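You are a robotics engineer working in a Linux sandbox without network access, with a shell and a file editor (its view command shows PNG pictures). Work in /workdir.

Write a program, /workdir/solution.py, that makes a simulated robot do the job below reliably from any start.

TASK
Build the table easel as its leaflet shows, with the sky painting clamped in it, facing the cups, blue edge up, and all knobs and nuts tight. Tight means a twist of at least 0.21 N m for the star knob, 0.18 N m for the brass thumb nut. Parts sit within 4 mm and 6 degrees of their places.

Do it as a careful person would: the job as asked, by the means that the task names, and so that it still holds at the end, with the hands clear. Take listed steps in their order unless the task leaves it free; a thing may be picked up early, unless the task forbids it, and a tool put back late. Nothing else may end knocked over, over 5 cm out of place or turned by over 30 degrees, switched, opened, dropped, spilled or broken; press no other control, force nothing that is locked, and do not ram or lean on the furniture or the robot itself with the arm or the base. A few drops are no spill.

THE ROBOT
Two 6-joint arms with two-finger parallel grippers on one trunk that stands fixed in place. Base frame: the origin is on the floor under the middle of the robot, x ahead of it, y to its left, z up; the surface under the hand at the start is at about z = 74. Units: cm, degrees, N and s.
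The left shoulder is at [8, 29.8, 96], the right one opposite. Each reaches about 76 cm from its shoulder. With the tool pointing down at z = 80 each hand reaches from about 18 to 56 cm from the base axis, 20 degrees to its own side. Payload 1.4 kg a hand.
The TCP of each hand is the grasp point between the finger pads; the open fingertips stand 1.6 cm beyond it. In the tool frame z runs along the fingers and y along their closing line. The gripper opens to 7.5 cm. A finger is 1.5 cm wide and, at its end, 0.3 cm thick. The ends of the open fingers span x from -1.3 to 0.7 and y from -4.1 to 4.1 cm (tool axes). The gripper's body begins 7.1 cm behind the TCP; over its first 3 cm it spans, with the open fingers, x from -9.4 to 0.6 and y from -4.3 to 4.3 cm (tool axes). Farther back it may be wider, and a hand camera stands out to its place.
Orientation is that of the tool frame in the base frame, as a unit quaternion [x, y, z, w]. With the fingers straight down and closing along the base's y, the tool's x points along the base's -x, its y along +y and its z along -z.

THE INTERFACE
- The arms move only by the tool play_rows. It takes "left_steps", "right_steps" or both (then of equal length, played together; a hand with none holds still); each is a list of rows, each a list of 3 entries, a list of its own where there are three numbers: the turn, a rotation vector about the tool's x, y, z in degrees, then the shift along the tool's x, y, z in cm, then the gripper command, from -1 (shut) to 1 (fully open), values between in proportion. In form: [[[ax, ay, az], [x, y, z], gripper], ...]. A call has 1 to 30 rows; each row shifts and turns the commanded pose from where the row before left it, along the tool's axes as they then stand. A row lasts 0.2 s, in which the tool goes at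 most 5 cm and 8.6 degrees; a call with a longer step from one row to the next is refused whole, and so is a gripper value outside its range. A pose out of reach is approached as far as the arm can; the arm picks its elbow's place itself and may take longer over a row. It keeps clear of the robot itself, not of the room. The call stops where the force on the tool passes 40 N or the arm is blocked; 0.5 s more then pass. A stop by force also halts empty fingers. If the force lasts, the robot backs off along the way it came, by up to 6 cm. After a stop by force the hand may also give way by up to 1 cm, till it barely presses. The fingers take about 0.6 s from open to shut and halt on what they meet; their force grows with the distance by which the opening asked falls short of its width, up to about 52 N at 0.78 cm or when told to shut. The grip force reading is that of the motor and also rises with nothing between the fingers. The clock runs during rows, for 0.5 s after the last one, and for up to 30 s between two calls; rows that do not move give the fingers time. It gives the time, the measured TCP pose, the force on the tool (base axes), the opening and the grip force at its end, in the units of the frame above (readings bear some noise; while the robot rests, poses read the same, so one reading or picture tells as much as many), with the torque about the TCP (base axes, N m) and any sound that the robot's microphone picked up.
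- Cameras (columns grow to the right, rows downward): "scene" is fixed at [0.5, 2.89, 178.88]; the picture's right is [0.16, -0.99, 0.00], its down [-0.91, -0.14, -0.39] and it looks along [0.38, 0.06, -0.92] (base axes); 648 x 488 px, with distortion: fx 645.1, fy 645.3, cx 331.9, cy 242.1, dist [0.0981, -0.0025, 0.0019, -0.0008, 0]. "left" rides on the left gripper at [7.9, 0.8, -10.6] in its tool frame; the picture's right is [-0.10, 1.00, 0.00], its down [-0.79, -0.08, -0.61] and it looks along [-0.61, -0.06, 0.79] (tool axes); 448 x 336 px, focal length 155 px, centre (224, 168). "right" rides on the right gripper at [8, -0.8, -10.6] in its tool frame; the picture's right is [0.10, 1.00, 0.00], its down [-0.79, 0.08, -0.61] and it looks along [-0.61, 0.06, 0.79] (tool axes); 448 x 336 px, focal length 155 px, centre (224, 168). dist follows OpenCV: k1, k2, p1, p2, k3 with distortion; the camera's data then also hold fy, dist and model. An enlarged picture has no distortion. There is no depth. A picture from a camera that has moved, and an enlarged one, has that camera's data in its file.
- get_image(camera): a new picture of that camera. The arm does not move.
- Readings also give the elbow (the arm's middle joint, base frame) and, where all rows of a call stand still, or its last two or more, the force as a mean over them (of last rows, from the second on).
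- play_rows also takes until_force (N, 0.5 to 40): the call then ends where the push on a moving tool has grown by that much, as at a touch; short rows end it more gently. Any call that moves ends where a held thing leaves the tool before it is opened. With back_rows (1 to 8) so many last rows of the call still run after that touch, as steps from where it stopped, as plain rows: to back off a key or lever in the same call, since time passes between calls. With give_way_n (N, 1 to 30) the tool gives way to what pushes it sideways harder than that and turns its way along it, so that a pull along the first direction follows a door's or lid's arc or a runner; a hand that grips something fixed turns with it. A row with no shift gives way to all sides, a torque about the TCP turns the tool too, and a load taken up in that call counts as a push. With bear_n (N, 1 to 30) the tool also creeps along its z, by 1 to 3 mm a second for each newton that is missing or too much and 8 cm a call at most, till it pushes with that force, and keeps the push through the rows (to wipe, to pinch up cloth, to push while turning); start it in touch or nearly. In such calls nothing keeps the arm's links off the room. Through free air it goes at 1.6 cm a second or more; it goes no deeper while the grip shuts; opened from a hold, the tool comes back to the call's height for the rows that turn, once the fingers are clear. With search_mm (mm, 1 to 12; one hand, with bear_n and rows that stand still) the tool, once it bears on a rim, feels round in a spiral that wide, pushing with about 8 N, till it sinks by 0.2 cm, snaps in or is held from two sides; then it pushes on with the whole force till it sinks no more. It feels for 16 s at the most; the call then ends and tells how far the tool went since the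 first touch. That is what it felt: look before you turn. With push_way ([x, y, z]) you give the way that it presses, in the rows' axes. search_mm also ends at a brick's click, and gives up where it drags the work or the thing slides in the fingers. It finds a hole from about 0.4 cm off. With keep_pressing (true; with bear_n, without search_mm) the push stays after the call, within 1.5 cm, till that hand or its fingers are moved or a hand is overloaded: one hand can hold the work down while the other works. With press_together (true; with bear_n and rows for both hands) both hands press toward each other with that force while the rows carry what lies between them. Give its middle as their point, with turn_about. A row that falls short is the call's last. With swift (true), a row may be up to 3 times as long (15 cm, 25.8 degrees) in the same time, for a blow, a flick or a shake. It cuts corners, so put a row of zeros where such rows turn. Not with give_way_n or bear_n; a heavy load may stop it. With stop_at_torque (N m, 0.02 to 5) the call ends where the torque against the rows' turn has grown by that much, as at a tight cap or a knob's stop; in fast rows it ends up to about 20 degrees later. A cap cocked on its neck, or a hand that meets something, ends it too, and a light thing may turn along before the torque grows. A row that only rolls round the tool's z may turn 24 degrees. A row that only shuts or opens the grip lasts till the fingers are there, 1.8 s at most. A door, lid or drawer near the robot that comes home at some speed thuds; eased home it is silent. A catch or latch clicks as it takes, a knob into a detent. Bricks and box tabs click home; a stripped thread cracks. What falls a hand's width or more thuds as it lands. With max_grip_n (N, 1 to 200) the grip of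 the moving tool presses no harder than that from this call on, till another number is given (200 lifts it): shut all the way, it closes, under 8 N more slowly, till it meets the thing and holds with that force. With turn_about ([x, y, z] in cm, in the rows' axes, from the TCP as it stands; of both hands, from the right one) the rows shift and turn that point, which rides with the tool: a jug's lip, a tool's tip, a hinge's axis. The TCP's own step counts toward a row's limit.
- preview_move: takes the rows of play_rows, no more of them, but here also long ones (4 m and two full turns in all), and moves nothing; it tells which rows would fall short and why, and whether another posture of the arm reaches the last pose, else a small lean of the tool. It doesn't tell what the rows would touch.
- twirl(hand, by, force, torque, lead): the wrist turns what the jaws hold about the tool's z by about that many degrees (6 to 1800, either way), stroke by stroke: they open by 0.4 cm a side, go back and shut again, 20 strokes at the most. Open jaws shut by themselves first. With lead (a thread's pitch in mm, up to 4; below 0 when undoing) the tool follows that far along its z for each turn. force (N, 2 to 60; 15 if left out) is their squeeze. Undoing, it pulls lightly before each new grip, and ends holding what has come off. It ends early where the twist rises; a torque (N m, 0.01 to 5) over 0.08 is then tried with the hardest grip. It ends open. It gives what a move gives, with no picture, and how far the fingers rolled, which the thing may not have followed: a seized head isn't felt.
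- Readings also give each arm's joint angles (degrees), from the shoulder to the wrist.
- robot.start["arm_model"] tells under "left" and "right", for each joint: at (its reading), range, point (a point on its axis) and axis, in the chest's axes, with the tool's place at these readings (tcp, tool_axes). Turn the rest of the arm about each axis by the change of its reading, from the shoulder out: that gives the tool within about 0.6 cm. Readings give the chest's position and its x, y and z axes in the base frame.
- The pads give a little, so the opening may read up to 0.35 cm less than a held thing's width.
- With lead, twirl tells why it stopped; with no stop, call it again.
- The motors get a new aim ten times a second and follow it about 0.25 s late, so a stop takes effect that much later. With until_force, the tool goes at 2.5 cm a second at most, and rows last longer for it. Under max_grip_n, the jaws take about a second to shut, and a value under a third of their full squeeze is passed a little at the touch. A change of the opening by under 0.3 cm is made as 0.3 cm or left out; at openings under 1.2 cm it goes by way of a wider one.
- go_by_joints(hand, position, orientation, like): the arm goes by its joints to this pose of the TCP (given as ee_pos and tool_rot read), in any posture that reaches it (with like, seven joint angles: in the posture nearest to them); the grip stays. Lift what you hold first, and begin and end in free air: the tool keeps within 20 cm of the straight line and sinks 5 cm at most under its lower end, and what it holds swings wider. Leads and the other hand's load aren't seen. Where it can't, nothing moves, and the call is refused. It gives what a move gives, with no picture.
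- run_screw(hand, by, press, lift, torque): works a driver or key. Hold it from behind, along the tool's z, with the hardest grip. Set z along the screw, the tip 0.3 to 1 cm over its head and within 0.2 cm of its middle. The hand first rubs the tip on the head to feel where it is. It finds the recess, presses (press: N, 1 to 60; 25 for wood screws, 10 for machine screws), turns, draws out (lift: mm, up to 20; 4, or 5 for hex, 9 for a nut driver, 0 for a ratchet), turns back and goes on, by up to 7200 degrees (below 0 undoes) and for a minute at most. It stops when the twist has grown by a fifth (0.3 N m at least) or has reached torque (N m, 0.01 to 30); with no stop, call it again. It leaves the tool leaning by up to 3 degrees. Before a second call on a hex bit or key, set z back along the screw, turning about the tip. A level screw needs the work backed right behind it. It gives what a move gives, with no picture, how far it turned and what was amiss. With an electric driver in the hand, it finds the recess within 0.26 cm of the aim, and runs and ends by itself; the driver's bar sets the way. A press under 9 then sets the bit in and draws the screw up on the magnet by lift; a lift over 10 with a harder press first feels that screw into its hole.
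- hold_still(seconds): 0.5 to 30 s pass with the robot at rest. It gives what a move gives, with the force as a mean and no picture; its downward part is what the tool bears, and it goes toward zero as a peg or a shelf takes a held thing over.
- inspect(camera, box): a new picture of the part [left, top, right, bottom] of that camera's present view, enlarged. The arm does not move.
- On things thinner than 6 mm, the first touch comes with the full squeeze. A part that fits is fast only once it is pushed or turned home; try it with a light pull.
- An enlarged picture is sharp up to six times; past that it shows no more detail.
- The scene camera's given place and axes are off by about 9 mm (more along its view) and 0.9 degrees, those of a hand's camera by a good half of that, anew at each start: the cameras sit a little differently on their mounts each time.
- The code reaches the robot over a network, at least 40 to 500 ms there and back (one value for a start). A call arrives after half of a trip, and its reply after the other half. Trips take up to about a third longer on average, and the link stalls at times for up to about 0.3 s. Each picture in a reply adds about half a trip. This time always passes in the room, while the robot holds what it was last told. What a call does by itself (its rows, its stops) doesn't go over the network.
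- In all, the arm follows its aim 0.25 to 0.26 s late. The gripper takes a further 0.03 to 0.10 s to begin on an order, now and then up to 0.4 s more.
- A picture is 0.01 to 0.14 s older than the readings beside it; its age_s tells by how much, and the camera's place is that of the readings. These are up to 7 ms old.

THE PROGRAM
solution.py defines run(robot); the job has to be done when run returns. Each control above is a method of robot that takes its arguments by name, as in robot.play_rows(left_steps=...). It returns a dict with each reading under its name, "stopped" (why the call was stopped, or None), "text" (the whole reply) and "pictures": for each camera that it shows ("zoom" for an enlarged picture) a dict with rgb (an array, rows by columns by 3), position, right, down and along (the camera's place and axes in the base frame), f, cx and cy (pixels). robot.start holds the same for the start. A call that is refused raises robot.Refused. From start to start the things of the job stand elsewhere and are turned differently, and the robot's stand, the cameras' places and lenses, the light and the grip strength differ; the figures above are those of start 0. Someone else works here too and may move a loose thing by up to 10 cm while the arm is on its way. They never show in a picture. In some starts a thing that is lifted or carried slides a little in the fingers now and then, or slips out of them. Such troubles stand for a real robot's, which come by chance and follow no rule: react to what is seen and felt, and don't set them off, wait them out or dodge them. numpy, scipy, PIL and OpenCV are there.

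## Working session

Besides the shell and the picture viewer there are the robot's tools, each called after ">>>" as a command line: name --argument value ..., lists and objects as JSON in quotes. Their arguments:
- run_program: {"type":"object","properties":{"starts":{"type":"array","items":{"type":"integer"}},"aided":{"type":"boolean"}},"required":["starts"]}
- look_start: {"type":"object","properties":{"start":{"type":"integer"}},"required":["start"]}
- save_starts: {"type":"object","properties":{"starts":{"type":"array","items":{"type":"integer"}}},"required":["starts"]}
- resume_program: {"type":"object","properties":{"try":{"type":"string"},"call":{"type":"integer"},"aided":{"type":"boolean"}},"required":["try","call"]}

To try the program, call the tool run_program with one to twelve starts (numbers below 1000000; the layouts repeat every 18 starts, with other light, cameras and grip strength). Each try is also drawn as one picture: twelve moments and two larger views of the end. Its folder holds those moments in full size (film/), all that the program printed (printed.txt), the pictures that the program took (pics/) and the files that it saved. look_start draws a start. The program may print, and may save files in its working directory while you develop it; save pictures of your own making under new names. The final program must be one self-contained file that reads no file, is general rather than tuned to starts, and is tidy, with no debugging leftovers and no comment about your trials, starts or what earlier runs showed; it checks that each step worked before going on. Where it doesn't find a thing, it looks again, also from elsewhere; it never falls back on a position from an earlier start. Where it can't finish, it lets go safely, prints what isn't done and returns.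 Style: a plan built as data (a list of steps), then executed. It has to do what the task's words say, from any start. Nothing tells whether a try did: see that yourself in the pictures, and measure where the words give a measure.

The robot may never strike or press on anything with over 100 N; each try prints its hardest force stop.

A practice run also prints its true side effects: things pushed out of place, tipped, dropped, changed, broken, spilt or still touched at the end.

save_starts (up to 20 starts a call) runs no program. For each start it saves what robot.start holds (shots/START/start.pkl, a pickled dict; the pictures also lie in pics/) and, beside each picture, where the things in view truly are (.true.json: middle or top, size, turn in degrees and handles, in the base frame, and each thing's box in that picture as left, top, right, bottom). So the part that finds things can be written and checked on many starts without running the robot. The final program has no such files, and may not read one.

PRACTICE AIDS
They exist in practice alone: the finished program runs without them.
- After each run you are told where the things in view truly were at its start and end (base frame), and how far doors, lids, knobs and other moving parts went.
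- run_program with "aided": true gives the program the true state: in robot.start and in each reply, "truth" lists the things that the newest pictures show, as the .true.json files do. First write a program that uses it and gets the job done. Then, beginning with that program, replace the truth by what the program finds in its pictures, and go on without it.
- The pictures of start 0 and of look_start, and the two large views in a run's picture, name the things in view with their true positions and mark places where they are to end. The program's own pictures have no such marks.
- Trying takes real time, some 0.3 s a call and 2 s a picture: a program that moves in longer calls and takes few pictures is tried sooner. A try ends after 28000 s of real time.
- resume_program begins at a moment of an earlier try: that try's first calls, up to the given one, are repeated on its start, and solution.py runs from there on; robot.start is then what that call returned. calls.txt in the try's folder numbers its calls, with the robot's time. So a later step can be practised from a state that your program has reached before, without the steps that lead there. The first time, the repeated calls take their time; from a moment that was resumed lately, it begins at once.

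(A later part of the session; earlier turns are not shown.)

View /workdir/tmp/a.png

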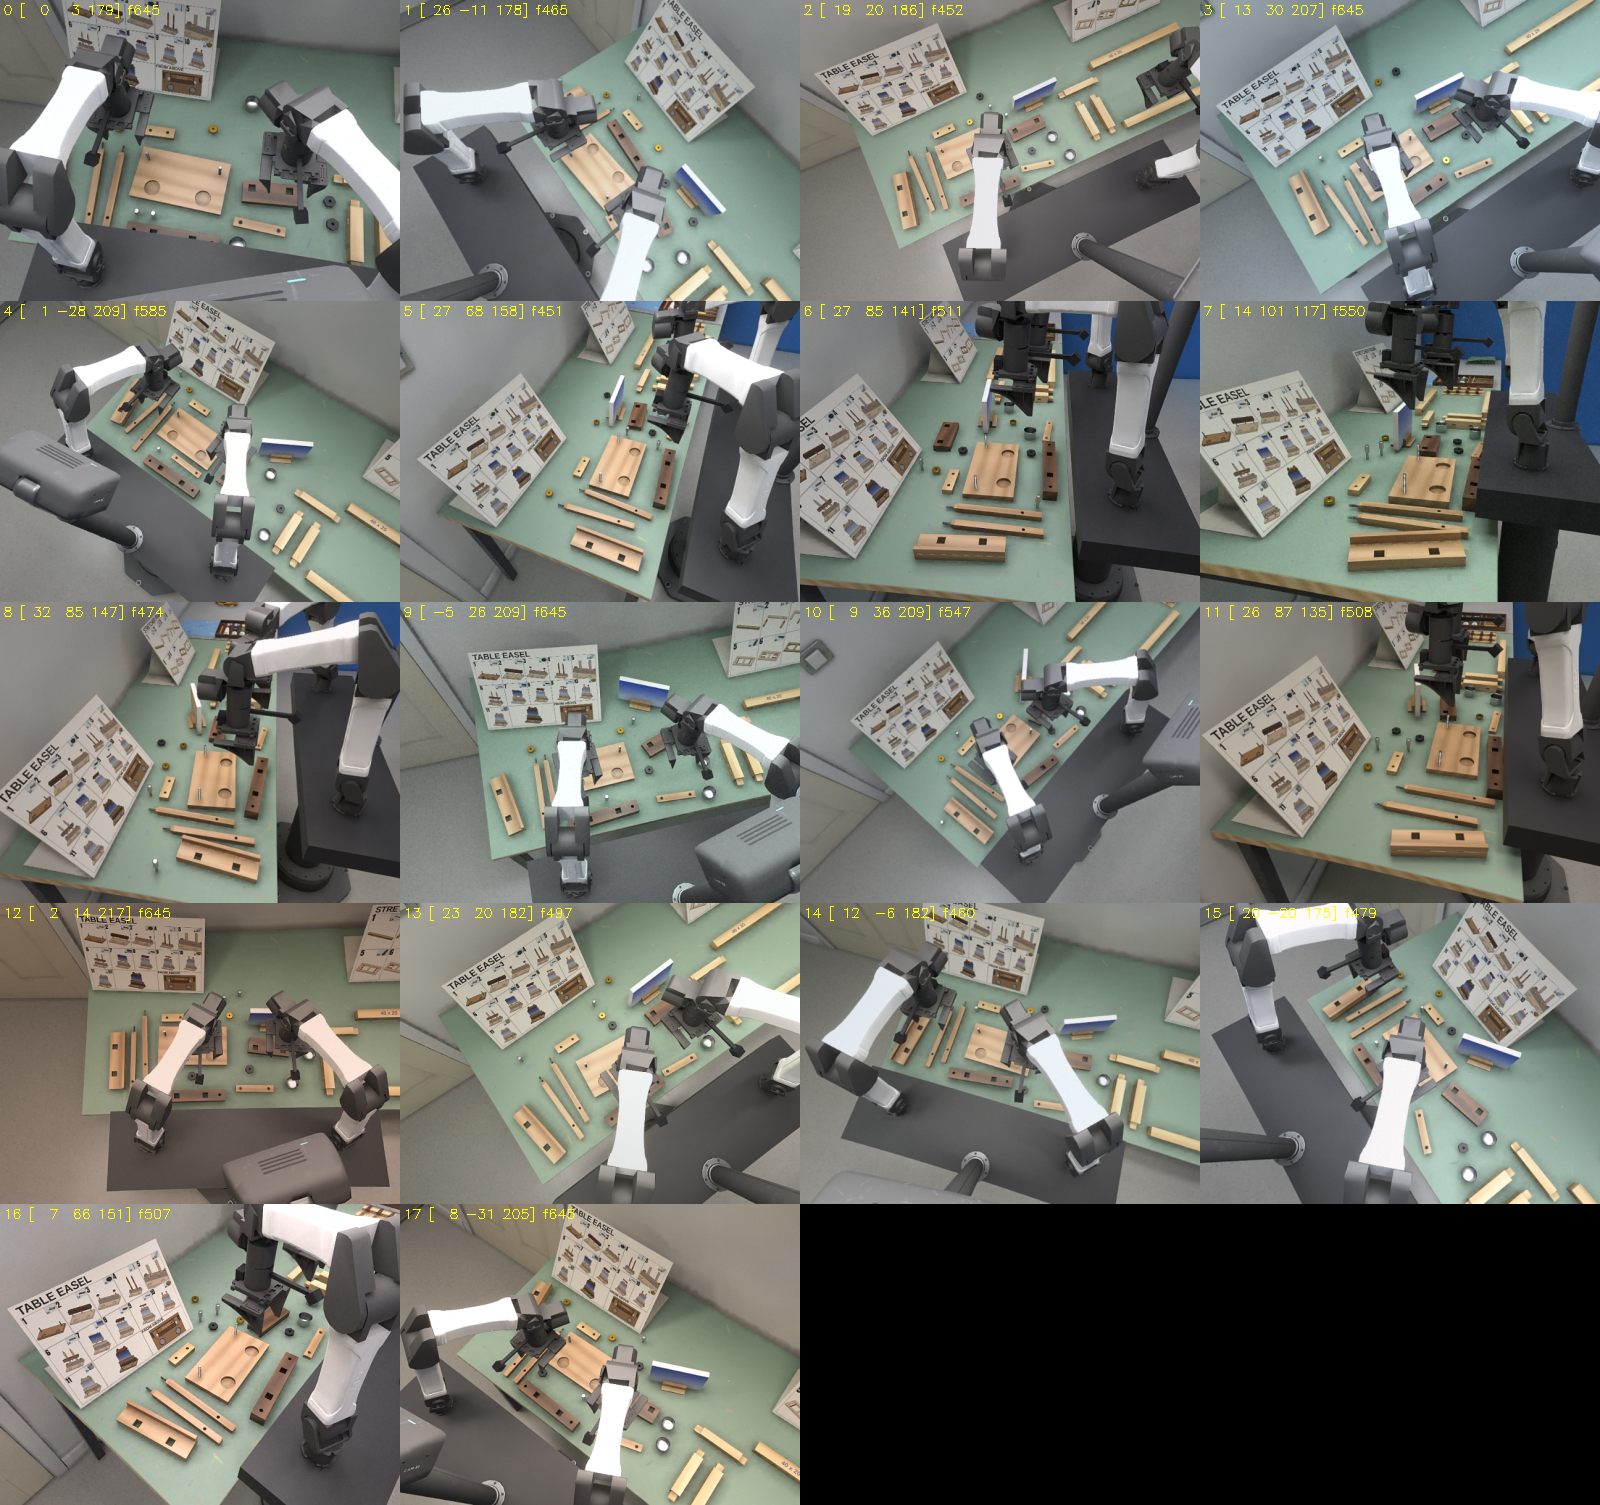

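```bash
cd /workdir; ls; wc -l src/*.py dbg.py exp5.py fake.py replay.py dev.py; cat mk.sh; cat src/a_geom.py src/b_shape.py src/c_parts.py
```

```text
__pycache__
dbg.py
dev.py
dimfit.py
dims.py
exp1.py
exp2.py
exp3.py
exp4.py
exp5.py
exp6.py
exp7.py
exp_collect.py
exp_fing.py
exp_plat.py
exp_shape.py
exp_zoom.py
fake.py
lg.sh
mk.sh
mont.py
pics
replay.py
runs
shots
solution.py
src
start0
t1.py
t10.py
t11.py
t12.py
t13.py
t14.py
t15.py
t16.py
t17.py
t18.py
t19.py
t2.py
t3.py
t4.py
t5.py
t6.py
t7.py
t8.py
t9.py
tmp
  151 src/a_geom.py
  140 src/b_shape.py
   81 src/c_parts.py
  223 src/d_view.py
  146 src/e_arm.py
   72 src/f_plan.py
  192 src/h_shop.py
  109 src/i_grasp.py
  359 src/j_work.py
   87 dbg.py
   41 exp5.py
   35 fake.py
   28 replay.py
   52 dev.py
 1716 total
#!/bin/bash
cd /workdir; cat src/[a-y]_*.py dbg.py "$1" > solution.py; python -m py_compile solution.py
import collections
import itertools
import math

import cv2
import numpy as np
from scipy.spatial import ConvexHull
from scipy.spatial.transform import Rotation

TABLE = 74.0
X, Y, Z = np.eye(3)


# ---------------------------------------------------------------- poses (4 x 4, cm)

def unit(v):
    v = np.asarray(v, float)
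    return v / (np.linalg.norm(v, axis=-1, keepdims=True) + 1e-12)


def pose(R=None, p=(0, 0, 0)):
    T = np.eye(4)
    if R is not None:
        T[:3, :3] = R
    T[:3, 3] = p
    return T


def shift(x=0.0, y=0.0, z=0.0):
    return pose(None, (x, y, z))


def exp3(v):
    return cv2.Rodrigues(np.asarray(v, float))[0]


def log3(R):
    return Rotation.from_matrix(R).as_rotvec()


def turn(axis, degrees, about=(0, 0, 0)):
    R = exp3(np.asarray(axis, float) * math.radians(degrees))
    return pose(R, np.asarray(about, float) - R @ np.asarray(about, float))


def inv(T):
    return pose(T[:3, :3].T, -T[:3, :3].T @ T[:3, 3])


def apply(T, P):
    return np.asarray(P, float) @ T[:3, :3].T + T[:3, 3]


def twist(v):
    """The pose of a small step: three turns (rad), then three shifts."""
    return pose(exp3(v[:3]), v[3:])


def untwist(T):
    return np.r_[log3(T[:3, :3]), T[:3, 3]]


def gap_between(A, B):
    """Distance (cm) and angle (degrees) between two poses."""
    v = untwist(inv(A) @ B)
    return float(np.linalg.norm(v[3:])), math.degrees(np.linalg.norm(v[:3]))


def blend(A, B, s):
    return A @ twist(s * untwist(inv(A) @ B))


def heading(T):
    return math.degrees(math.atan2(T[1, 0], T[0, 0]))


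def lean(T):
    return math.degrees(math.acos(np.clip(T[2, 2], -1, 1)))


def wrap(degrees, period=360.0):
    return (degrees + period / 2) % period - period / 2


def on_table(x, y, yaw=0.0):
    return shift(x, y, TABLE) @ turn(Z, yaw)


DOWN = pose(np.diag([-1.0, 1.0, -1.0]))


def tool_at(p, yaw=0.0, pitch=0.0, sway=0.0):
    """The tool at p, turned by yaw about the vertical, its fingers swung forward by pitch and sideways by sway."""
    return shift(*p) @ turn(Z, yaw) @ turn(X, sway) @ turn(Y, -pitch) @ DOWN


# ---------------------------------------------------------------- the arm's kinematics

SIDE = {"left": 1.0, "right": -1.0}
CHEST = np.array([0.0, 0.0, 96.0])
UPPER, FORE, WRIST, HAND = 26.4, (24.5, 6.0), 7.4, (4.4, 16.63)
LIMITS = np.array([[-145.0, 145.0], [-88, 118], [24, 175], [-88, 88], [-88, 88], [-118, 118]])


def spin(i, degrees):
    c, s = math.cos(math.radians(degrees)), math.sin(math.radians(degrees))
    T = np.eye(4)
    j, k = (i + 1) % 3, (i + 2) % 3
    T[j, j], T[j, k], T[k, j], T[k, k] = c, -s, s, c
    return T


def links(side, q):
    """The frames of the six joints and of the tool. Both arms count their angles the same way here."""
    F = [shift(*(CHEST + (6, 30 * SIDE[side], 0))) @ spin(2, q[0])]
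    F.append(F[-1] @ shift(x=2) @ spin(1, q[1]))
    F.append(F[-1] @ shift(z=UPPER) @ spin(1, q[2] - 90))
    F.append(F[-1] @ shift(FORE[0], 0, FORE[1]) @ spin(1, q[3] - 90))
    F.append(F[-1] @ shift(z=-WRIST) @ spin(0, q[4]))
    F.append(F[-1] @ spin(2, q[5]))
    F.append(F[-1] @ shift(-HAND[0], 0, -HAND[1]) @ DOWN)
    return F


def forward(side, q):
    return links(side, q)[-1]


def inverse(side, T):
    """The elbow-up joint angles of tool poses; the limits are not checked, and the arm is straight for one too far."""
    R = T[..., :3, :3] @ DOWN[:3, :3]
    w = T[..., :3, 3] + R @ (HAND[0], 0, HAND[1]) - CHEST - (6, 30 * SIDE[side], 0)
    q0 = np.arctan2(w[..., 1], w[..., 0])
    c, s = np.cos(q0)[..., None], np.sin(q0)[..., None]
    ahead, aside = c * R[..., 0, :] + s * R[..., 1, :], c * R[..., 1, :] - s * R[..., 0, :]
    pitch = np.arctan2(ahead[..., 2], R[..., 2, 2])
    r = np.hypot(w[..., 0], w[..., 1]) - 2 + WRIST * np.sin(pitch)
    z = w[..., 2] + WRIST * np.cos(pitch)
    fore = math.hypot(*FORE)
    bend = np.arccos(np.clip((r * r + z * z - UPPER ** 2 - fore ** 2) / (2 * UPPER * fore), -1, 1))
    q1 = np.arctan2(r, z) - np.arctan2(fore * np.sin(bend), UPPER + fore * np.cos(bend))
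    q2 = bend + math.atan2(FORE[1], FORE[0])
    q4, q5 = -np.arcsin(np.clip(aside[..., 2], -1, 1)), np.arctan2(aside[..., 0], aside[..., 1])
    return np.degrees(np.stack([q0, q1, q2, (pitch - q1 - q2) % (2 * np.pi) - np.pi, q4, q5], -1))


def slack(q):
    """Degrees left to a joint limit, to the stretched elbow, or till the wrist is over the shoulder."""
    a = np.radians(np.cumsum(q[..., 1:4], -1))
    ahead = UPPER * np.sin(a[..., 0]) + FORE[0] * np.sin(a[..., 1]) - FORE[1] * np.cos(a[..., 1]) + WRIST * np.sin(a[..., 2])
    return np.minimum(np.minimum(q - LIMITS[:, 0], LIMITS[:, 1] - q).min(-1), 3 * (ahead - 6))


# ---------------------------------------------------------------- models of the things

class Shape:
    """Convex solids, which hide and obstruct, and the edges that a camera can see on them."""

    STEP = 0.15

    def __init__(self):
        self.solids, self.barrels, self.corners = [], [], np.zeros((0, 3))
        self.points, self.tangents = np.zeros((0, 3)), np.zeros((0, 3))

    def solid(self, corners):
        corners = np.asarray(corners, float)
        planes = np.unique(np.round(ConvexHull(corners).equations, 5), axis=0)
        middle = (corners.min(0) + corners.max(0)) / 2
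        self.solids.append((planes, middle, np.linalg.norm(corners - middle, axis=1).max(), corners))
        self.corners = np.vstack([self.corners, corners])
        return self

    def trace(self, points, tangents):
        self.points = np.vstack([self.points, points])
        self.tangents = np.vstack([self.tangents, unit(tangents)])
        return self

    def line(self, *path):
        for a, b in zip(np.array(path[:-1], float), np.array(path[1:], float)):
            n = max(1, round(np.linalg.norm(b - a) / self.STEP))
            self.trace(a + ((np.arange(n) + 0.5) / n)[:, None] * (b - a), np.tile(b - a, (n, 1)))
        return self

    def frame(self, xs, ys, z):
        return self.line(*[(xs[i], ys[j], z) for i, j in ((0, 0), (1, 0), (1, 1), (0, 1), (0, 0))])

    def ring(self, middle, radius, u=X, v=Y):
        a = np.linspace(0, 2 * np.pi, max(16, round(2 * np.pi * radius / self.STEP)), endpoint=False)[:, None]
        return self.trace(middle + radius * (np.cos(a) * u + np.sin(a) * v), np.cos(a) * v - np.sin(a) * u)

    def box(self, xs, ys, zs):
        return self.solid(list(itertools.product(xs, ys, zs)))

    def block(self, xs, ys, zs):
        for x, y in itertools.product(xs, ys):
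            self.line((x, y, zs[0]), (x, y, zs[1]))
        return self.frame(xs, ys, zs[0]).frame(xs, ys, zs[1]).box(xs, ys, zs)

    def bar(self, xs, section):
        """A straight piece along x with the given outline in y and z."""
        for x in xs:
            self.line(*[(x, y, z) for y, z in section + section[:1]])
        for y, z in section:
            self.line((xs[0], y, z), (xs[1], y, z))
        return self

    def cylinder(self, x, y, zs, radii, sides=14):
        a = np.linspace(0, 2 * np.pi, sides, endpoint=False)
        return self.solid([(x + r * np.cos(t), y + r * np.sin(t), z) for z, r in zip(zs, radii) for t in a])

    def barrel(self, x, y, zs, radius, top_radius=None):
        radii = (radius, top_radius or radius)
        self.barrels.append((x, y, zs, radii))
        return self.cylinder(x, y, zs, radii)

    def outline(self, eye):
        """Edge points and their directions, with the flanks of round pieces as they appear from eye."""
        P, D = [self.points], [self.tangents]
        for x, y, zs, radii in self.barrels:
            far = math.hypot(eye[0] - x, eye[1] - y)
            if far > 1.3 * max(radii):
                n = max(2, round((zs[1] - zs[0]) / self.STEP))
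                s = (np.arange(n) + 0.5) / n
                r = radii[0] + s * (radii[1] - radii[0])
                for way in (-1, 1):
                    a = math.atan2(eye[1] - y, eye[0] - x) + way * math.acos(radii[0] / far)
                    P.append(np.c_[x + r * math.cos(a), y + r * math.sin(a), zs[0] + s * (zs[1] - zs[0])])
                    D.append(np.tile(unit(P[-1][-1] - P[-1][0]), (n, 1)))
        return np.vstack(P), np.vstack(D)

    def cloud(self, spacing):
        """Points all over the solids' surface."""
        P = []
        for *_, corners in self.solids:
            for a, b, c in corners[ConvexHull(corners).simplices]:
                n = math.ceil(2 * np.linalg.norm([a - b, b - c, c - a], axis=1).max() / spacing)
                i, j = (k.reshape(-1, 1) / n for k in np.triu_indices(n + 1))
                P.append(a + (j - i) * (b - a) + i * (c - a))
        P = np.vstack([self.corners] + P)
        first = np.unique(np.floor(P / spacing + 0.37), axis=0, return_index=True)[1]
        return np.unique(np.vstack([self.corners, P[first]]).round(3), axis=0)

    def hides(self, eye, P, inset):
        """Which of the points lie behind a solid, seen from eye."""
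        hidden = np.zeros(len(P), bool)
        ray = P - eye
        length = np.linalg.norm(ray, axis=1) + 1e-9
        for planes, middle, radius, _ in self.solids:
            along = np.clip(ray @ (middle - eye) / length, 0, length)
            near = np.flatnonzero(np.linalg.norm(eye + ray * (along / length)[:, None] - middle, axis=1) < radius + 0.5)
            if len(near):
                start = planes[:, :3] @ eye + planes[:, 3] + inset
                rate = ray[near] @ planes[:, :3].T + 1e-12
                cross = -start / rate
                enter = np.where(rate < 0, cross, 0).max(1)
                hidden[near] |= np.maximum(enter, 0) < np.minimum(np.where(rate > 0, cross, 1).min(1), 1)
        return hidden

    def distance(self, P):
        """A lower bound of each point's distance from the solids."""
        return np.min([(P @ planes[:, :3].T + planes[:, 3]).max(1) for planes, *_ in self.solids], axis=0)


def both(v, about=0.0):
    return about - v, about + v


class Body:
    """A shape at a pose, which may ride on another body."""

    def __init__(self, kind, shape, local, parent=None):
        self.kind, self.shape, self.local, self.parent = kind, shape, local, parent

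    @property
    def T(self):
        return self.local if self.parent is None else self.parent.T @ self.local

    def place(self, T):
        self.local = T if self.parent is None else inv(self.parent.T) @ T

    def attach(self, parent):
        T = self.T
        self.parent = parent
        self.place(T)

    def bounds(self):
        corners = apply(self.T, self.shape.corners)
        return corners.min(0), corners.max(0)

    def chain(self):
        return [self] + (self.parent.chain() if self.parent else [])


# Each part's origin is the middle of its underside, x runs along it and its front is -y.
BOARD, BEAM, SOCKET = 2.0, 3.6, 3.6
STUD_X, STUD_Y, STUD_TOP = 10.0, 3.75, 7.0
POST_X, POST_TOP, POST_TIP, CROSS_HOLE = 5.0, 23.8, 26.2, 5.2
PEG_SHANK, PEG_LENGTH = 2.6, 4.9
WELL_X, WELL_Y, WELL_DEPTH = 7.0, -4.0, 1.2
LEDGE, LEDGE_Y, CLAMP_Y = 2.2, 1.1, 1.0


def part_shapes():
    base = Shape().block(both(12.5), both(7.25), (0.05, BOARD - 0.03))
    beam = Shape().block(both(12), both(2), (0, BEAM))
    ledge = Shape().bar(both(10.5), [(2.8, 0), (2.8, LEDGE), (-1.8, LEDGE), (-1.8, 3.97), (-2.8, 3.97), (-2.8, 0)])
    ledge.box(both(10.5), both(2.8), (0, LEDGE)).box(both(10.5), (-2.8, -1.8), (0, 3.97))
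    clamp = Shape().bar(both(7.5), [(2.9, 0), (2.9, 2.3), (-2.9, 2.3), (-2.9, 0), (-2.25, 0), (-2.25, 0.7), (2.25, 0.7), (2.25, 0)])
    clamp.box(both(7.5), both(2.9), (0.7, 2.3)).box(both(7.5), (-2.9, -2.25), (0, 0.7)).box(both(7.5), (2.25, 2.9), (0, 0.7))
    rail = Shape().block(both(6.8), both(1.2), (0, 1.2))
    post = Shape().block(both(0.9), both(0.9), (0.1, 22.9)).frame(both(0.6), both(0.6), POST_TOP)
    post.solid([(a * w, b * w, z) for a in (-1, 1) for b in (-1, 1) for w, z in ((0.9, 22.9), (0.6, POST_TOP))])
    post.barrel(0, 0, (POST_TOP, POST_TIP - 0.1), 0.3).ring((0, 0, POST_TIP - 0.1), 0.28)
    for k in (-1, 1):
        base.barrel(k * STUD_X, STUD_Y, (BOARD, STUD_TOP - 0.15), 0.39).ring((k * STUD_X, STUD_Y, STUD_TOP - 0.15), 0.37)
        base.ring((k * WELL_X, WELL_Y, BOARD - 0.03), 2.12)
        beam.ring((k * STUD_X, 0, BEAM), 0.5).frame(both(0.93, k * POST_X), both(0.93), BEAM)
        ledge.frame(both(0.93, k * POST_X), both(0.93, LEDGE_Y), LEDGE)
        clamp.frame(both(0.93, k * POST_X), both(0.93, CLAMP_Y), 2.3)
        rail.ring((k * POST_X, 0, 1.2), 0.56)
        post.ring((0, k * 0.9, CROSS_HOLE), 0.41, X, Z)
        for j in (-1, 1):
            post.line((k * 0.9, j * 0.9, 22.9), (k * 0.6, j * 0.6, POST_TOP))
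    peg = Shape().barrel(0, 0, (0, 0.25), 0.27, 0.39).barrel(0, 0, (0.25, PEG_SHANK), 0.39).ring((0, 0, 0.01), 0.27)
    peg.barrel(0, 0, (PEG_SHANK, PEG_LENGTH - 0.05), 0.7).ring((0, 0, PEG_SHANK), 0.7).ring((0, 0, PEG_LENGTH - 0.04), 0.66)
    cup = Shape().barrel(0, 0, (0, 3.3), 2.04, 2.07).ring((0, 0, 3.36), 2.17).ring((0, 0, 0.03), 2.04)
    nut = Shape().barrel(0, 0, (0.6, 1.4), 1.28).barrel(0, 0, (0, 0.6), 0.73)
    nut.ring((0, 0, 0.6), 1.28).ring((0, 0, 1.4), 1.28).ring((0, 0, 1.5), 0.31)
    knob = Shape().barrel(0, 0, (0.48, 1.45), 1.5).barrel(0, 0, (0, 0.48), 0.8)
    knob.ring((0, 0, 0.48), 1.5).ring((0, 0, 1.5), 1.47).ring((0, 0, 1.5), 0.4)
    painting = Shape().block(both(8.97), both(0.89), (0, 12.97))
    return {"base": base, "beam": beam, "knob": knob, "upright": post, "peg": peg, "ledge": ledge,
            "painting": painting, "clamp": clamp, "rail": rail, "nut": nut, "cup": cup}


SHAPES = part_shapes()


def finger_shape(way):
    """One finger in the tool's axes, its pad at y = 0."""
    def piece(*corners):
        return shape.solid([(x, way * y, z) for x, ys, z in corners for y in ys])

    shape = Shape()
    shape.line(*[(x, way * y, z) for x, y, z in ((0.74, 2.28, -5.0), (0.72, 0.75, -1.29), (0.7, 0.27, 1.46), (0.62, 0.04, 1.55),
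                                                 (-0.34, 0, 1.36), (-1.59, 0.01, 0.08), (-4.66, 0.21, -3.3))])
    piece((0.7, (0, 0.28), 1.55), (-0.35, (0, 0.25), 1.4), (0.72, (0, 0.75), -1.3), (-2.85, (0.1, 0.6), -1.3))
    piece((0.72, (0, 0.75), -1.3), (-2.85, (0.1, 0.6), -1.3), (0.74, (0.2, 2.2), -4.6), (-6.2, (0.2, 2.0), -4.6))
    piece((0.75, (0.2, 2.7), -4.6), (-9.5, (0.2, 2.7), -4.6), (0.75, (-0.5, 2.7), -7.1), (-9.5, (-0.5, 2.7), -7.1))
    return shape


def hand_shape():
    hand = Shape().box((-9.4, 0.75), both(4.3), (-9.0, -5.7)).box((-9.4, -6.8), both(1.7), (-11.6, -9.0))
    return hand.cylinder(-HAND[0], 0, (-19.5, -9.0), (3.1, 3.1), 10)


def lens_shape(mount):
    """The hand's camera and its boom, in the tool's axes."""
    cube = apply(mount, list(itertools.product(both(1.3), both(1.3), (-2.8, -0.3))))
    return Shape().solid(cube).solid([apply(mount, (0, 0, -1.6)) * (k, k, 1) + (0, y, z) for k in (0, 1)
                                      for y in both(0.7) for z in both(0.7)])


FINGERS = {way: finger_shape(way) for way in (-1, 1)}
HAND_SHAPE = hand_shape()
LIMBS = [Shape().cylinder(0, 0, (-14, 4.5), (5, 5), 8),
         Shape().box(both(3), both(3.2), (0, 20)).box(both(3.8), both(4.2), (18, 30.2)),
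         Shape().box((-3.5, 6), both(4.2), (-3.5, 9.5)).box((5, 24.5), both(3), (3, 9)),
         Shape().box((-3, 6), both(3.8), (-3.2, 3.2)).box((3, 10.3), both(3.2), (-10.6, -2)),
         Shape().box(both(3.2), both(3.2), (-3, 3))]
STAND = Shape().box((-14, 16.1), both(43.3), (78, 85.9)).cylinder(-4.4, 0.6, (83, 150), (4.5, 4.5), 8)
```

```bash
cd /workdir; cat src/d_view.py src/e_arm.py src/f_plan.py
```

```text
# ---------------------------------------------------------------- fitting models to pictures

def picture_pose(picture):
    R = np.c_[picture["right"], picture["down"], picture["along"]]
    return pose(Rotation.from_matrix(R).as_matrix(), picture["position"])


class View:
    """A picture with the body that took it."""

    def __init__(self, picture, camera):
        self.camera, self.rgb = camera, np.ascontiguousarray(picture["rgb"])
        self.f = np.array([picture["f"], picture.get("fy", picture["f"])])
        self.centre = np.array([picture["cx"], picture["cy"]]) - 0.5
        self.size = np.array(self.rgb.shape[1::-1])
        if picture.get("dist") is not None:
            K = np.array([[self.f[0], 0, self.centre[0]], [0, self.f[1], self.centre[1]], [0, 0, 1]])
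            self.rgb = cv2.undistort(self.rgb, K, np.asarray(picture["dist"], float))
        tone = cv2.GaussianBlur(np.sqrt(self.rgb.astype(np.float32) + 8), (0, 0), 0.8)
        self.gx = cv2.Scharr(tone, -1, 1, 0) / 32
        self.gy = cv2.Scharr(tone, -1, 0, 1) / 32
        self.grain = max(0.03, float(np.median(np.linalg.norm(self.gx, axis=2))))
        self.charts = {}

    def project(self, Q):
        """Pixels of points given in the camera's axes."""
        return Q[..., :2] / np.maximum(Q[..., 2:], 1e-3) * self.f + self.centre

    def pixels(self, P):
        return self.project(apply(inv(self.camera.T), P))

    def inside(self, U, border=3):
        return np.all((U >= border) & (U <= self.size - 1 - border), axis=-1)

    def rays(self, U):
        return np.concatenate([(U - self.centre) / self.f, np.ones(U.shape[:-1] + (1,))], -1) @ self.camera.T[:3, :3].T

    def ground(self, U, z):
        """Where the rays of these pixels meet the level z."""
        eye, rays = self.camera.T[:3, 3], self.rays(np.asarray(U, float))
        return eye + rays * ((z - eye[2]) / np.minimum(rays[..., 2:], -1e-3))

    def hidden(self, P, screens, owner=None):
        eye, hidden = self.camera.T[:3, 3], np.zeros(len(P), bool)
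        camera = inv(self.camera.T)
        U = self.project(apply(camera, P))
        for body in screens:
            if body.kind == "lens" and body.parent is self.camera.parent:
                continue
            T = body.T
            Q = apply(camera @ T, body.shape.corners)
            V = self.project(Q)
            if Q[:, 2].max() < 0 or Q[:, 2].min() > 1 and ((V.min(0) > U.max(0) + 5) | (V.max(0) < U.min(0) - 5)).any():
                continue
            back = inv(T)
            inset = 0.06 if body is owner else -0.15 if body.kind == "robot" else 0.03
            hidden |= body.shape.hides(apply(back, eye), apply(back, P), inset)
        return hidden

    def normals(self, T, P, D):
        """Pixels, unit normals and foreshortening of the edge points of a body at T."""
        M = inv(self.camera.T) @ T
        Q, E = apply(M, P), D @ M[:3, :3].T
        way = E[:, :2] - Q[:, :2] * (E[:, 2:] / np.maximum(Q[:, 2:], 1e-3))
        return self.project(Q), unit(np.c_[-way[:, 1], way[:, 0]]), np.linalg.norm(way, axis=1), Q

    def visible(self, body, screens, spacing=3.0):
        """The body's edge points that this picture can show, thinned out to a few pixels apart."""
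        T = body.T
        P, D = body.shape.outline(apply(inv(T), self.camera.T[:3, 3]))
        U, N, length, Q = self.normals(T, P, D)
        keep = np.flatnonzero(self.inside(U) & (Q[:, 2] > 2) & (length > 0.2))
        if len(keep):
            stride = np.cumsum(Shape.STEP * length[keep] * self.f[0] / Q[keep, 2] / spacing).astype(int)
            keep = keep[np.r_[True, np.diff(stride) > 0]]
            keep = keep[~self.hidden(apply(T, P[keep]), [body] + [s for s in screens if s is not body], body)]
        return P[keep], D[keep]

    def response(self, U, N):
        """How strongly the colour changes across the normals N (and not along them), in units of the grain."""
        at = U.astype(np.float32)
        gx, gy = (cv2.remap(g, at[..., 0], at[..., 1], cv2.INTER_LINEAR) for g in (self.gx, self.gy))
        nx, ny = N[:, None, 0, None], N[:, None, 1, None]
        across = np.linalg.norm(gx * nx + gy * ny, axis=2)
        return np.maximum(across - 0.7 * np.linalg.norm(gy * nx - gx * ny, axis=2), 0) / self.grain

    def edginess(self, U, N, blur):
        """How much of an edge across N there is within about blur pixels of U: up to 1, and near 0 in clutter."""
        blur = min((1.2, 2.0, 3.0, 4.5, 6.5), key=lambda level: abs(level - blur))
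        if blur not in self.charts:
            angles = np.arange(8) * np.pi / 8
            across = [np.linalg.norm(self.gx * math.cos(t) + self.gy * math.sin(t), axis=2) for t in angles]
            charts = [np.maximum(across[k] - 0.8 * across[k - 4], 0) / self.grain for k in range(8)]
            disc = cv2.getStructuringElement(cv2.MORPH_ELLIPSE, (2 * int(blur * 0.8) + 1,) * 2)
            charts = np.array([cv2.GaussianBlur(cv2.dilate(c / (c + 6), disc), (0, 0), 0.55 * blur) for c in charts])
            self.charts[blur] = np.pad(charts - 0.7 * charts.mean(0), ((0, 0), (1, 1), (1, 1)))
        at = np.clip(U + 1.5, 0, self.size + 1).astype(int)
        way = np.round(np.arctan2(N[..., 1], N[..., 0]) * 8 / np.pi).astype(int) % 8
        return self.charts[blur][way, at[..., 1], at[..., 0]]

    def edges_near(self, U, N, reach):
        """For each point, the offset along its normal to the likeliest edge, and that edge's weight."""
        steps = np.arange(-math.ceil(reach) - 1, math.ceil(reach) + 2, dtype=float)
        line = U[:, None] + steps[None, :, None] * N[:, None]
        side = 1.2 * np.c_[-N[:, 1], N[:, 0]][:, None]
        S = (self.response(line - side, N) + self.response(line, N) + self.response(line + side, N)) / 3
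        mid = S[:, 1:-1]
        peaks = np.where((mid >= S[:, :-2]) & (mid > S[:, 2:]) & (mid > 1.6), mid / (mid + 5), 0)
        best = (peaks * np.exp(-0.7 * (steps[1:-1] / reach) ** 2)).argmax(1)
        rows = np.arange(len(U))
        a, b, c = S[rows, best], S[rows, best + 1], S[rows, best + 2]
        offset = steps[best + 1] + np.clip(0.5 * (a - c) / np.minimum(a - 2 * b + c, -1e-6), -0.5, 0.5)
        return offset, np.minimum(peaks[rows, best] * 1.8, 1.0)

    def support(self, body, screens):
        """The share of the body's visible edge points that the picture confirms, and their number."""
        P, D = self.visible(body, screens)
        if len(P) < 4:
            return 0.0, 0
        U, N, _, Q = self.normals(body.T, P, D)
        tolerance = np.clip(0.07 * self.f[0] / np.median(Q[:, 2]), 1.0, 3.0)
        offset, weight = self.edges_near(U, N, tolerance + 0.5)
        return float(np.mean((weight > 0) & (np.abs(offset) < tolerance))), len(P)


def play(turns=(0, 0, 0), shifts=(0, 0, 0)):
    """How far a body may be off: turns (degrees) and shifts (cm) along its parent's axes, as columns."""
    sigma = np.r_[np.radians(np.broadcast_to(turns, 3)), np.broadcast_to(shifts, 3)]
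    return np.diag(sigma)[:, sigma > 0]


def pivot_of(body):
    """A held thing turns about the grasp point, all else about its own origin (given in the parent's axes)."""
    return np.zeros(3) if body.parent is not None and body.parent.kind == "tool" else body.local[:3, 3]


def nudged(local, pivot, step):
    return shift(*pivot) @ twist(step) @ shift(*-pivot) @ local


def pixel_rates(view, body, P, free):
    """How the pixels of a body's points move with the free numbers (points x 2 x numbers)."""
    C, world = view.camera.T, apply(body.T, P)
    Q = apply(inv(C), world)
    depth = np.maximum(Q[:, 2], 1.0)[:, None, None]
    slope = (C[:3, :2].T - Q[:, :2, None] / depth * C[:3, 2]) * view.f[:, None] / depth
    J = np.zeros((len(P), 2, next(iter(free.values())).shape[1]))
    for sign, chain in ((1, body.chain()), (-1, view.camera.chain())):
        for node in chain:
            if node in free:
                frame = node.parent.T if node.parent else np.eye(4)
                arm = (world - apply(frame, pivot_of(node)))[:, None]
                rates = np.concatenate([np.cross(arm, slope) @ frame[:3, :3], slope @ frame[:3, :3]], 2)
                J += sign * (rates.reshape(-1, 6) @ free[node]).reshape(J.shape)
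    return J


def rough_fit(seen, free, rng):
    """Search the widest directions of the doubt by trial, where it is too wide for following the nearest edges."""
    keep = 500 / max(500, sum(len(item[2]) for item in seen))
    sets = []
    for view, body, P, D in seen:
        some = rng.random(len(P)) < max(keep, 20 / len(P))
        U, N, *_ = view.normals(body.T, P[some], D[some])
        sets.append((view, U, N, pixel_rates(view, body, P[some], free)))
    J = np.concatenate([item[3] for item in sets])
    _, sizes, ways = np.linalg.svd(J.reshape(-1, J.shape[2]) / math.sqrt(len(J)), full_matrices=False)
    sizes, ways = sizes[:7], ways[:7]
    if sizes[0] < 2.0:
        return np.zeros(J.shape[2])
    trials, blur = np.r_[np.zeros((1, len(sizes))), 1.25 * rng.normal(size=(4000, len(sizes)))], min(6.0, max(1.5, sizes[0] / 2.5))
    while True:
        scores = -0.004 * (trials ** 2).sum(1)
        for view, U, N, rates in sets:
            scores += view.edginess(U + np.einsum("pik,tk->tpi", rates @ ways.T, trials), N, blur).sum(1) / len(J)
        trials = trials[np.argsort(-scores)[:25]]
        if blur < 1.3:
            return trials[0] @ ways
        trials = np.r_[trials, np.repeat(trials, 40, 0) + rng.normal(size=(1000, len(sizes))) * np.minimum(0.7, 0.6 * blur / sizes)]
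        blur = max(1.2, blur * 0.65)


def fit(views, targets, free, screens, reaches=(4, 3, 2.5, 2, 1.5), rng=None):
    """Move the free bodies till the targets' edges lie on those in the views.

    free tells each body's step for a common row of numbers, each of which is expected to be about 1 in size.
    Returns these numbers and their covariance."""
    def move():
        for body, basis in free.items():
            body.local = nudged(*first[body], basis @ a)

    def sight():
        seen = [(view, body, *view.visible(body, screens)) for view in views for body in targets]
        return [item for item in seen if len(item[2]) >= 4]

    first = {body: (body.local, pivot_of(body)) for body in free}
    n = next(iter(free.values())).shape[1]
    a, H = np.zeros(n), np.eye(n)
    seen = sight()
    if seen and rng is not None:
        a = rough_fit(seen, free, rng)
        move()
    for k, reach in enumerate(reaches):
        if k == 2 or (k == 0 and a.any()):
            seen = sight()
        terms = []
        for view, body, P, D in seen:
            U, N, *_ = view.normals(body.T, P, D)
            offset, weight = view.edges_near(U, N, reach)
            terms.append((offset, weight * view.inside(U, 1), np.einsum("pi,pik->pk", N, pixel_rates(view, body, P, free))))
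        if not terms:
            break
        r, w, J = (np.concatenate(part) for part in zip(*terms))
        step = np.zeros(n)
        for scale in (0.8, 0.5, 0.35, 0.3):
            W = w / (1 + ((r - J @ step) / (scale * reach)) ** 2) ** 2 / (0.6 + 0.25 * reach) ** 2
            H = J.T @ (J * W[:, None]) + np.eye(n)
            step = np.linalg.solve(H, J.T @ (W * r) - a)
        a = a + step
        move()
    return a, np.linalg.inv(H)


# ---------------------------------------------------------------- an arm as it truly stands

JOINT_AXES = (2, 1, 1, 1, 0, 2)
WEIGHTS = ((1, (0, 0, 15), 1.3), (2, (14, 0, 5), 1.0), (3, (4, 0, -4), 0.5), (6, (-4, 0, -9), 0.8))
ERRORS, PASSING = 28, slice(22, 28)
FINGER_CLOUDS = {way: FINGERS[way].cloud(0.8) for way in FINGERS}
LIMB_CLOUDS = {2: LIMBS[2].cloud(3.0), 3: LIMBS[3].cloud(2.2)}


def error_terms(F):
    """How the tool is turned and shifted from its reading by one standard deviation of each of the arm's errors.

    They are: the joints' zeros, their sag, the hand's seat, the stand's, and a rest that passes as the arm moves."""
    R, p = F[6][:3, :3], F[6][:3, 3]
    axes = np.array([frame[:3, k] for frame, k in zip(F, JOINT_AXES)])
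    origins = np.array([frame[:3, 3] for frame in F[:6]])
    J = np.r_[axes.T, np.cross(axes, p - origins).T]
    centres = np.array([apply(F[i], c) for i, c, _ in WEIGHTS])
    borne = np.triu(np.ones((4, 4))) * [mass for *_, mass in WEIGHTS]
    arms = borne @ centres - borne.sum(1)[:, None] * origins[1:5]
    torques = 0.098 * (arms[:, 0] * axes[1:5, 1] - arms[:, 1] * axes[1:5, 0])
    return np.hstack([J * math.radians(1.7), J[:, 1:5] * torques * np.radians([0.3, 0.3, 1, 1]),
                      np.kron(np.diag([math.radians(1.5), 0.35]), R), play(1.0, 0.35), play(0.25, 0.12)])


class Arm:
    """One arm: its readings, what is known of their errors, and its bodies."""

    def __init__(self, side, mount):
        self.side, self.errors = side, np.zeros(ERRORS)
        self.reading, self.gap, self.grip, self.load = np.eye(4), 7.5, 1.0, None
        self.tool = Body("tool", None, np.eye(4))
        self.camera = Body("camera", None, mount, self.tool)
        self.fingers = [Body("robot", FINGERS[way], np.eye(4), self.tool) for way in (-1, 1)]
        self.hand = [Body("robot", HAND_SHAPE, np.eye(4), self.tool), Body("lens", lens_shape(mount), np.eye(4), self.tool)]
        self.limbs = [Body("robot", shape, np.eye(4)) for shape in LIMBS]
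        self.hand_cloud = np.vstack([body.shape.cloud(1.3) for body in self.hand])

    @property
    def q(self):
        return inverse(self.side, self.reading)

    def bodies(self):
        return self.fingers + self.hand + self.limbs

    def tool_of(self, F):
        return nudged(F[6], F[6][:3, 3], error_terms(F) @ self.errors)

    def update(self):
        F = links(self.side, self.q)
        self.tool.local = self.tool_of(F)
        for way, finger in zip((-1, 1), self.fingers):
            finger.local = shift(y=way * self.gap / 2)
        for limb, frame in zip(self.limbs, F):
            limb.local = frame

    def joints_for(self, T, rounds=2):
        """The joint readings with which the tool is truly at T."""
        aim, q = T, inverse(self.side, T)
        for _ in range(rounds):
            aim = aim @ inv(self.tool_of(links(self.side, q))) @ T
            q = inverse(self.side, aim)
        return q

    def room(self, qs, gap, obstacles, load=None, floor=TABLE):
        """The least clearance (cm) of the arm, and of points that it carries, over these postures."""
        fingers = np.vstack([FINGER_CLOUDS[way] + (0, way * gap / 2, 0) for way in (-1, 1)])
        carried = np.vstack([fingers, self.hand_cloud] + ([] if load is None else [load]))
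        pad = np.r_[0.06 * (1.55 - fingers[:, 2]), np.full(len(self.hand_cloud), 0.5), np.zeros(0 if load is None else len(load)),
                    np.full(sum(map(len, LIMB_CLOUDS.values())), 0.5)]
        clouds, least = [], 9.0
        for q in qs:
            F = links(self.side, q)
            hand = apply(self.tool_of(F), carried)
            clouds += [hand] + [apply(F[i], cloud) for i, cloud in LIMB_CLOUDS.items()]
            for i in range(3):
                least = min(least, LIMBS[i].distance(apply(inv(F[i]), hand[len(fingers)::3])).min() + 1.0)
        return min(least, clearance(np.vstack(clouds), obstacles, np.tile(pad, len(qs)), floor))


def distances(P, obstacles):
    """How far each point keeps from the obstacles; from 3.5 cm on, all is one."""
    d = np.full(len(P), 3.5)
    low, high = P.min(0) - 3.5, P.max(0) + 3.5
    for body in obstacles:
        lo, hi = body.bounds()
        if np.all(lo < high) and np.all(hi > low):
            near = np.flatnonzero(P[:, 2] < hi[2] + 3.5)
            for k in (0, 1):
                near = near[np.abs(P[near, k] - (lo[k] + hi[k]) / 2) < (hi[k] - lo[k]) / 2 + 3.5]
            if len(near):
                d[near] = np.minimum(d[near], body.shape.distance(apply(inv(body.T), P[near])))
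    return d


def clearance(P, obstacles, pad=0.0, floor=TABLE):
    """How far the points keep from the floor level and the obstacles, less their pads."""
    return float((np.minimum(distances(P, obstacles), P[:, 2] - floor) - pad).min())


class Doubt:
    """The joint covariance of all that is estimated: poses of bodies and errors of arms."""

    def __init__(self):
        self.spans, self.P = {}, np.zeros((0, 0))

    def reset(self, key, basis):
        if key not in self.spans:
            self.spans[key] = slice(len(self.P), len(self.P) + len(basis))
            self.P = np.pad(self.P, (0, len(basis)))
        self.P[self.spans[key]] = self.P[:, self.spans[key]] = 0
        self.widen(key, basis)

    def widen(self, key, basis):
        self.P[self.spans[key], self.spans[key]] += basis @ basis.T

    def fade(self, arm, keep):
        """The passing part of an arm's error is renewed as the arm moves."""
        rows = np.arange(len(self.P))[self.spans[arm]][PASSING]
        arm.errors[PASSING] *= keep
        self.P[rows] *= keep
        self.P[:, rows] *= keep
        self.P[rows, rows] += 1 - keep ** 2

    def freedom(self, bodies, arms):
        """The steps of these bodies and of the arms' tools for a row of unit numbers, and the whole state's steps."""
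        A = np.zeros((len(bodies) + len(arms), 6, len(self.P)))
        for rows, key in zip(A, bodies + arms):
            rows[:, self.spans[key]] = error_terms(links(key.side, key.q)) if key in arms else np.eye(6)
        A = A.reshape(-1, len(self.P))
        sizes, ways = np.linalg.eigh(A @ self.P @ A.T)
        sizes, ways = np.sqrt(sizes[sizes > 1e-10]), ways[:, sizes > 1e-10]
        steps = (ways * sizes).reshape(-1, 6, len(sizes))
        return dict(zip(bodies + [arm.tool for arm in arms], steps)), self.P @ A.T @ ways / sizes

    def accept(self, gain, a, spread):
        change = gain @ a
        self.P -= gain @ (np.eye(len(a)) - spread) @ gain.T
        for key, span in self.spans.items():
            if isinstance(key, Arm):
                key.errors += change[span]
                key.update()
            else:
                key.local = nudged(key.local, pivot_of(key), change[span])


# ---------------------------------------------------------------- finding a way for an arm

JOINT_PACE = np.array([1.0, 1.0, 0.8, 0.5, 0.45, 0.3])


def between(a, b, step=3.0):
    n = max(1, math.ceil(np.abs((b - a) * JOINT_PACE).max() / step))
    return [a + (b - a) * (k + 1) / n for k in range(n)]


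def line_of(A, B, cm=1.5, degrees=5.0):
    """Poses on the straight way from A to B, without A."""
    far, angle = gap_between(A, B)
    n = max(1, math.ceil(far / cm), math.ceil(angle / degrees))
    return [blend(A, B, (k + 1) / n) for k in range(n)]


def find_way(arm, goal, obstacles, rng, margin=1.8):
    """Postures that lead from the present one to the goal and keep the margin, or as much of it as the ends do."""
    start, gap = arm.q, max(arm.gap, 3.75 * (1 + arm.grip) if arm.load is None else 0)
    load = None if arm.load is None else apply(arm.load.local, arm.load.shape.cloud(1.0))
    ends = [(q, arm.room([q], gap, obstacles, load) - 0.25) for q in (start, goal)]

    def free(a, b):
        qs = between(a, b)
        needs = np.array([min([margin] + [room + 0.07 * max(0, np.abs((q - end) * JOINT_PACE).max() - 2) for end, room in ends])
                          for q in qs]).round(1)
        for need in np.unique(needs)[::-1]:
            some = [q for q, n in zip(qs, needs) if n == need]
            if any(arm.room(some[k::3], gap, obstacles, load) < need for k in range(min(3, len(some)))):
                return False
        return True

    def shortened(way):
        short = [way[0]]
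        while len(way) > 1:
            k = next((k for k in range(len(way) - 1, 1, -1) if free(way[0], way[k])), 1)
            way = way[k:]
            short.append(way[0])
        return short

    def eased(q):
        """Postures that raise the hand or draw it back."""
        T = forward(arm.side, q)
        ways = [shift(z=h) @ T for h in (4, 9, 16)] + [shift(z=h) @ T @ shift(z=-6) for h in (0, 6)]
        return [p for p in (inverse(arm.side, W) for W in ways) if slack(p) > 2]

    if free(start, goal):
        return [start, goal]
    trees = [[[q]] + [[q, p] for p in eased(q) if free(q, p)] for q in (start, goal)]
    pairs = sorted(itertools.product(*trees), key=lambda pair: pair[0][-1][1] + pair[0][-1][2] + pair[1][-1][1] + pair[1][-1][2])
    for a, b in pairs[:6]:
        if free(a[-1], b[-1]):
            return shortened(a + b[::-1])
    for trial in range(300):
        wide = min(1.0, 0.3 + trial / 100)
        q = start + (goal - start) * rng.random() + rng.normal(size=6) * wide * (35, 30, 30, 35, 35, 40) - (0, 12, 12, 0, 0, 0)
        q = np.clip(q, LIMITS[:, 0] + 4, LIMITS[:, 1] - 4)
        if slack(q) < 3 or arm.room([q], gap, obstacles, load) < margin:
            continue
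        joined = []
        for tree in trees:
            near = sorted(tree, key=lambda way: np.linalg.norm((way[-1] - q) * JOINT_PACE))[:2]
            way = next((way + [q] for way in near if free(way[-1], q)), None)
            if way:
                tree.append(way)
                joined.append(way)
        if len(joined) == 2:
            return shortened(joined[0] + joined[1][-2::-1])
    return None
```

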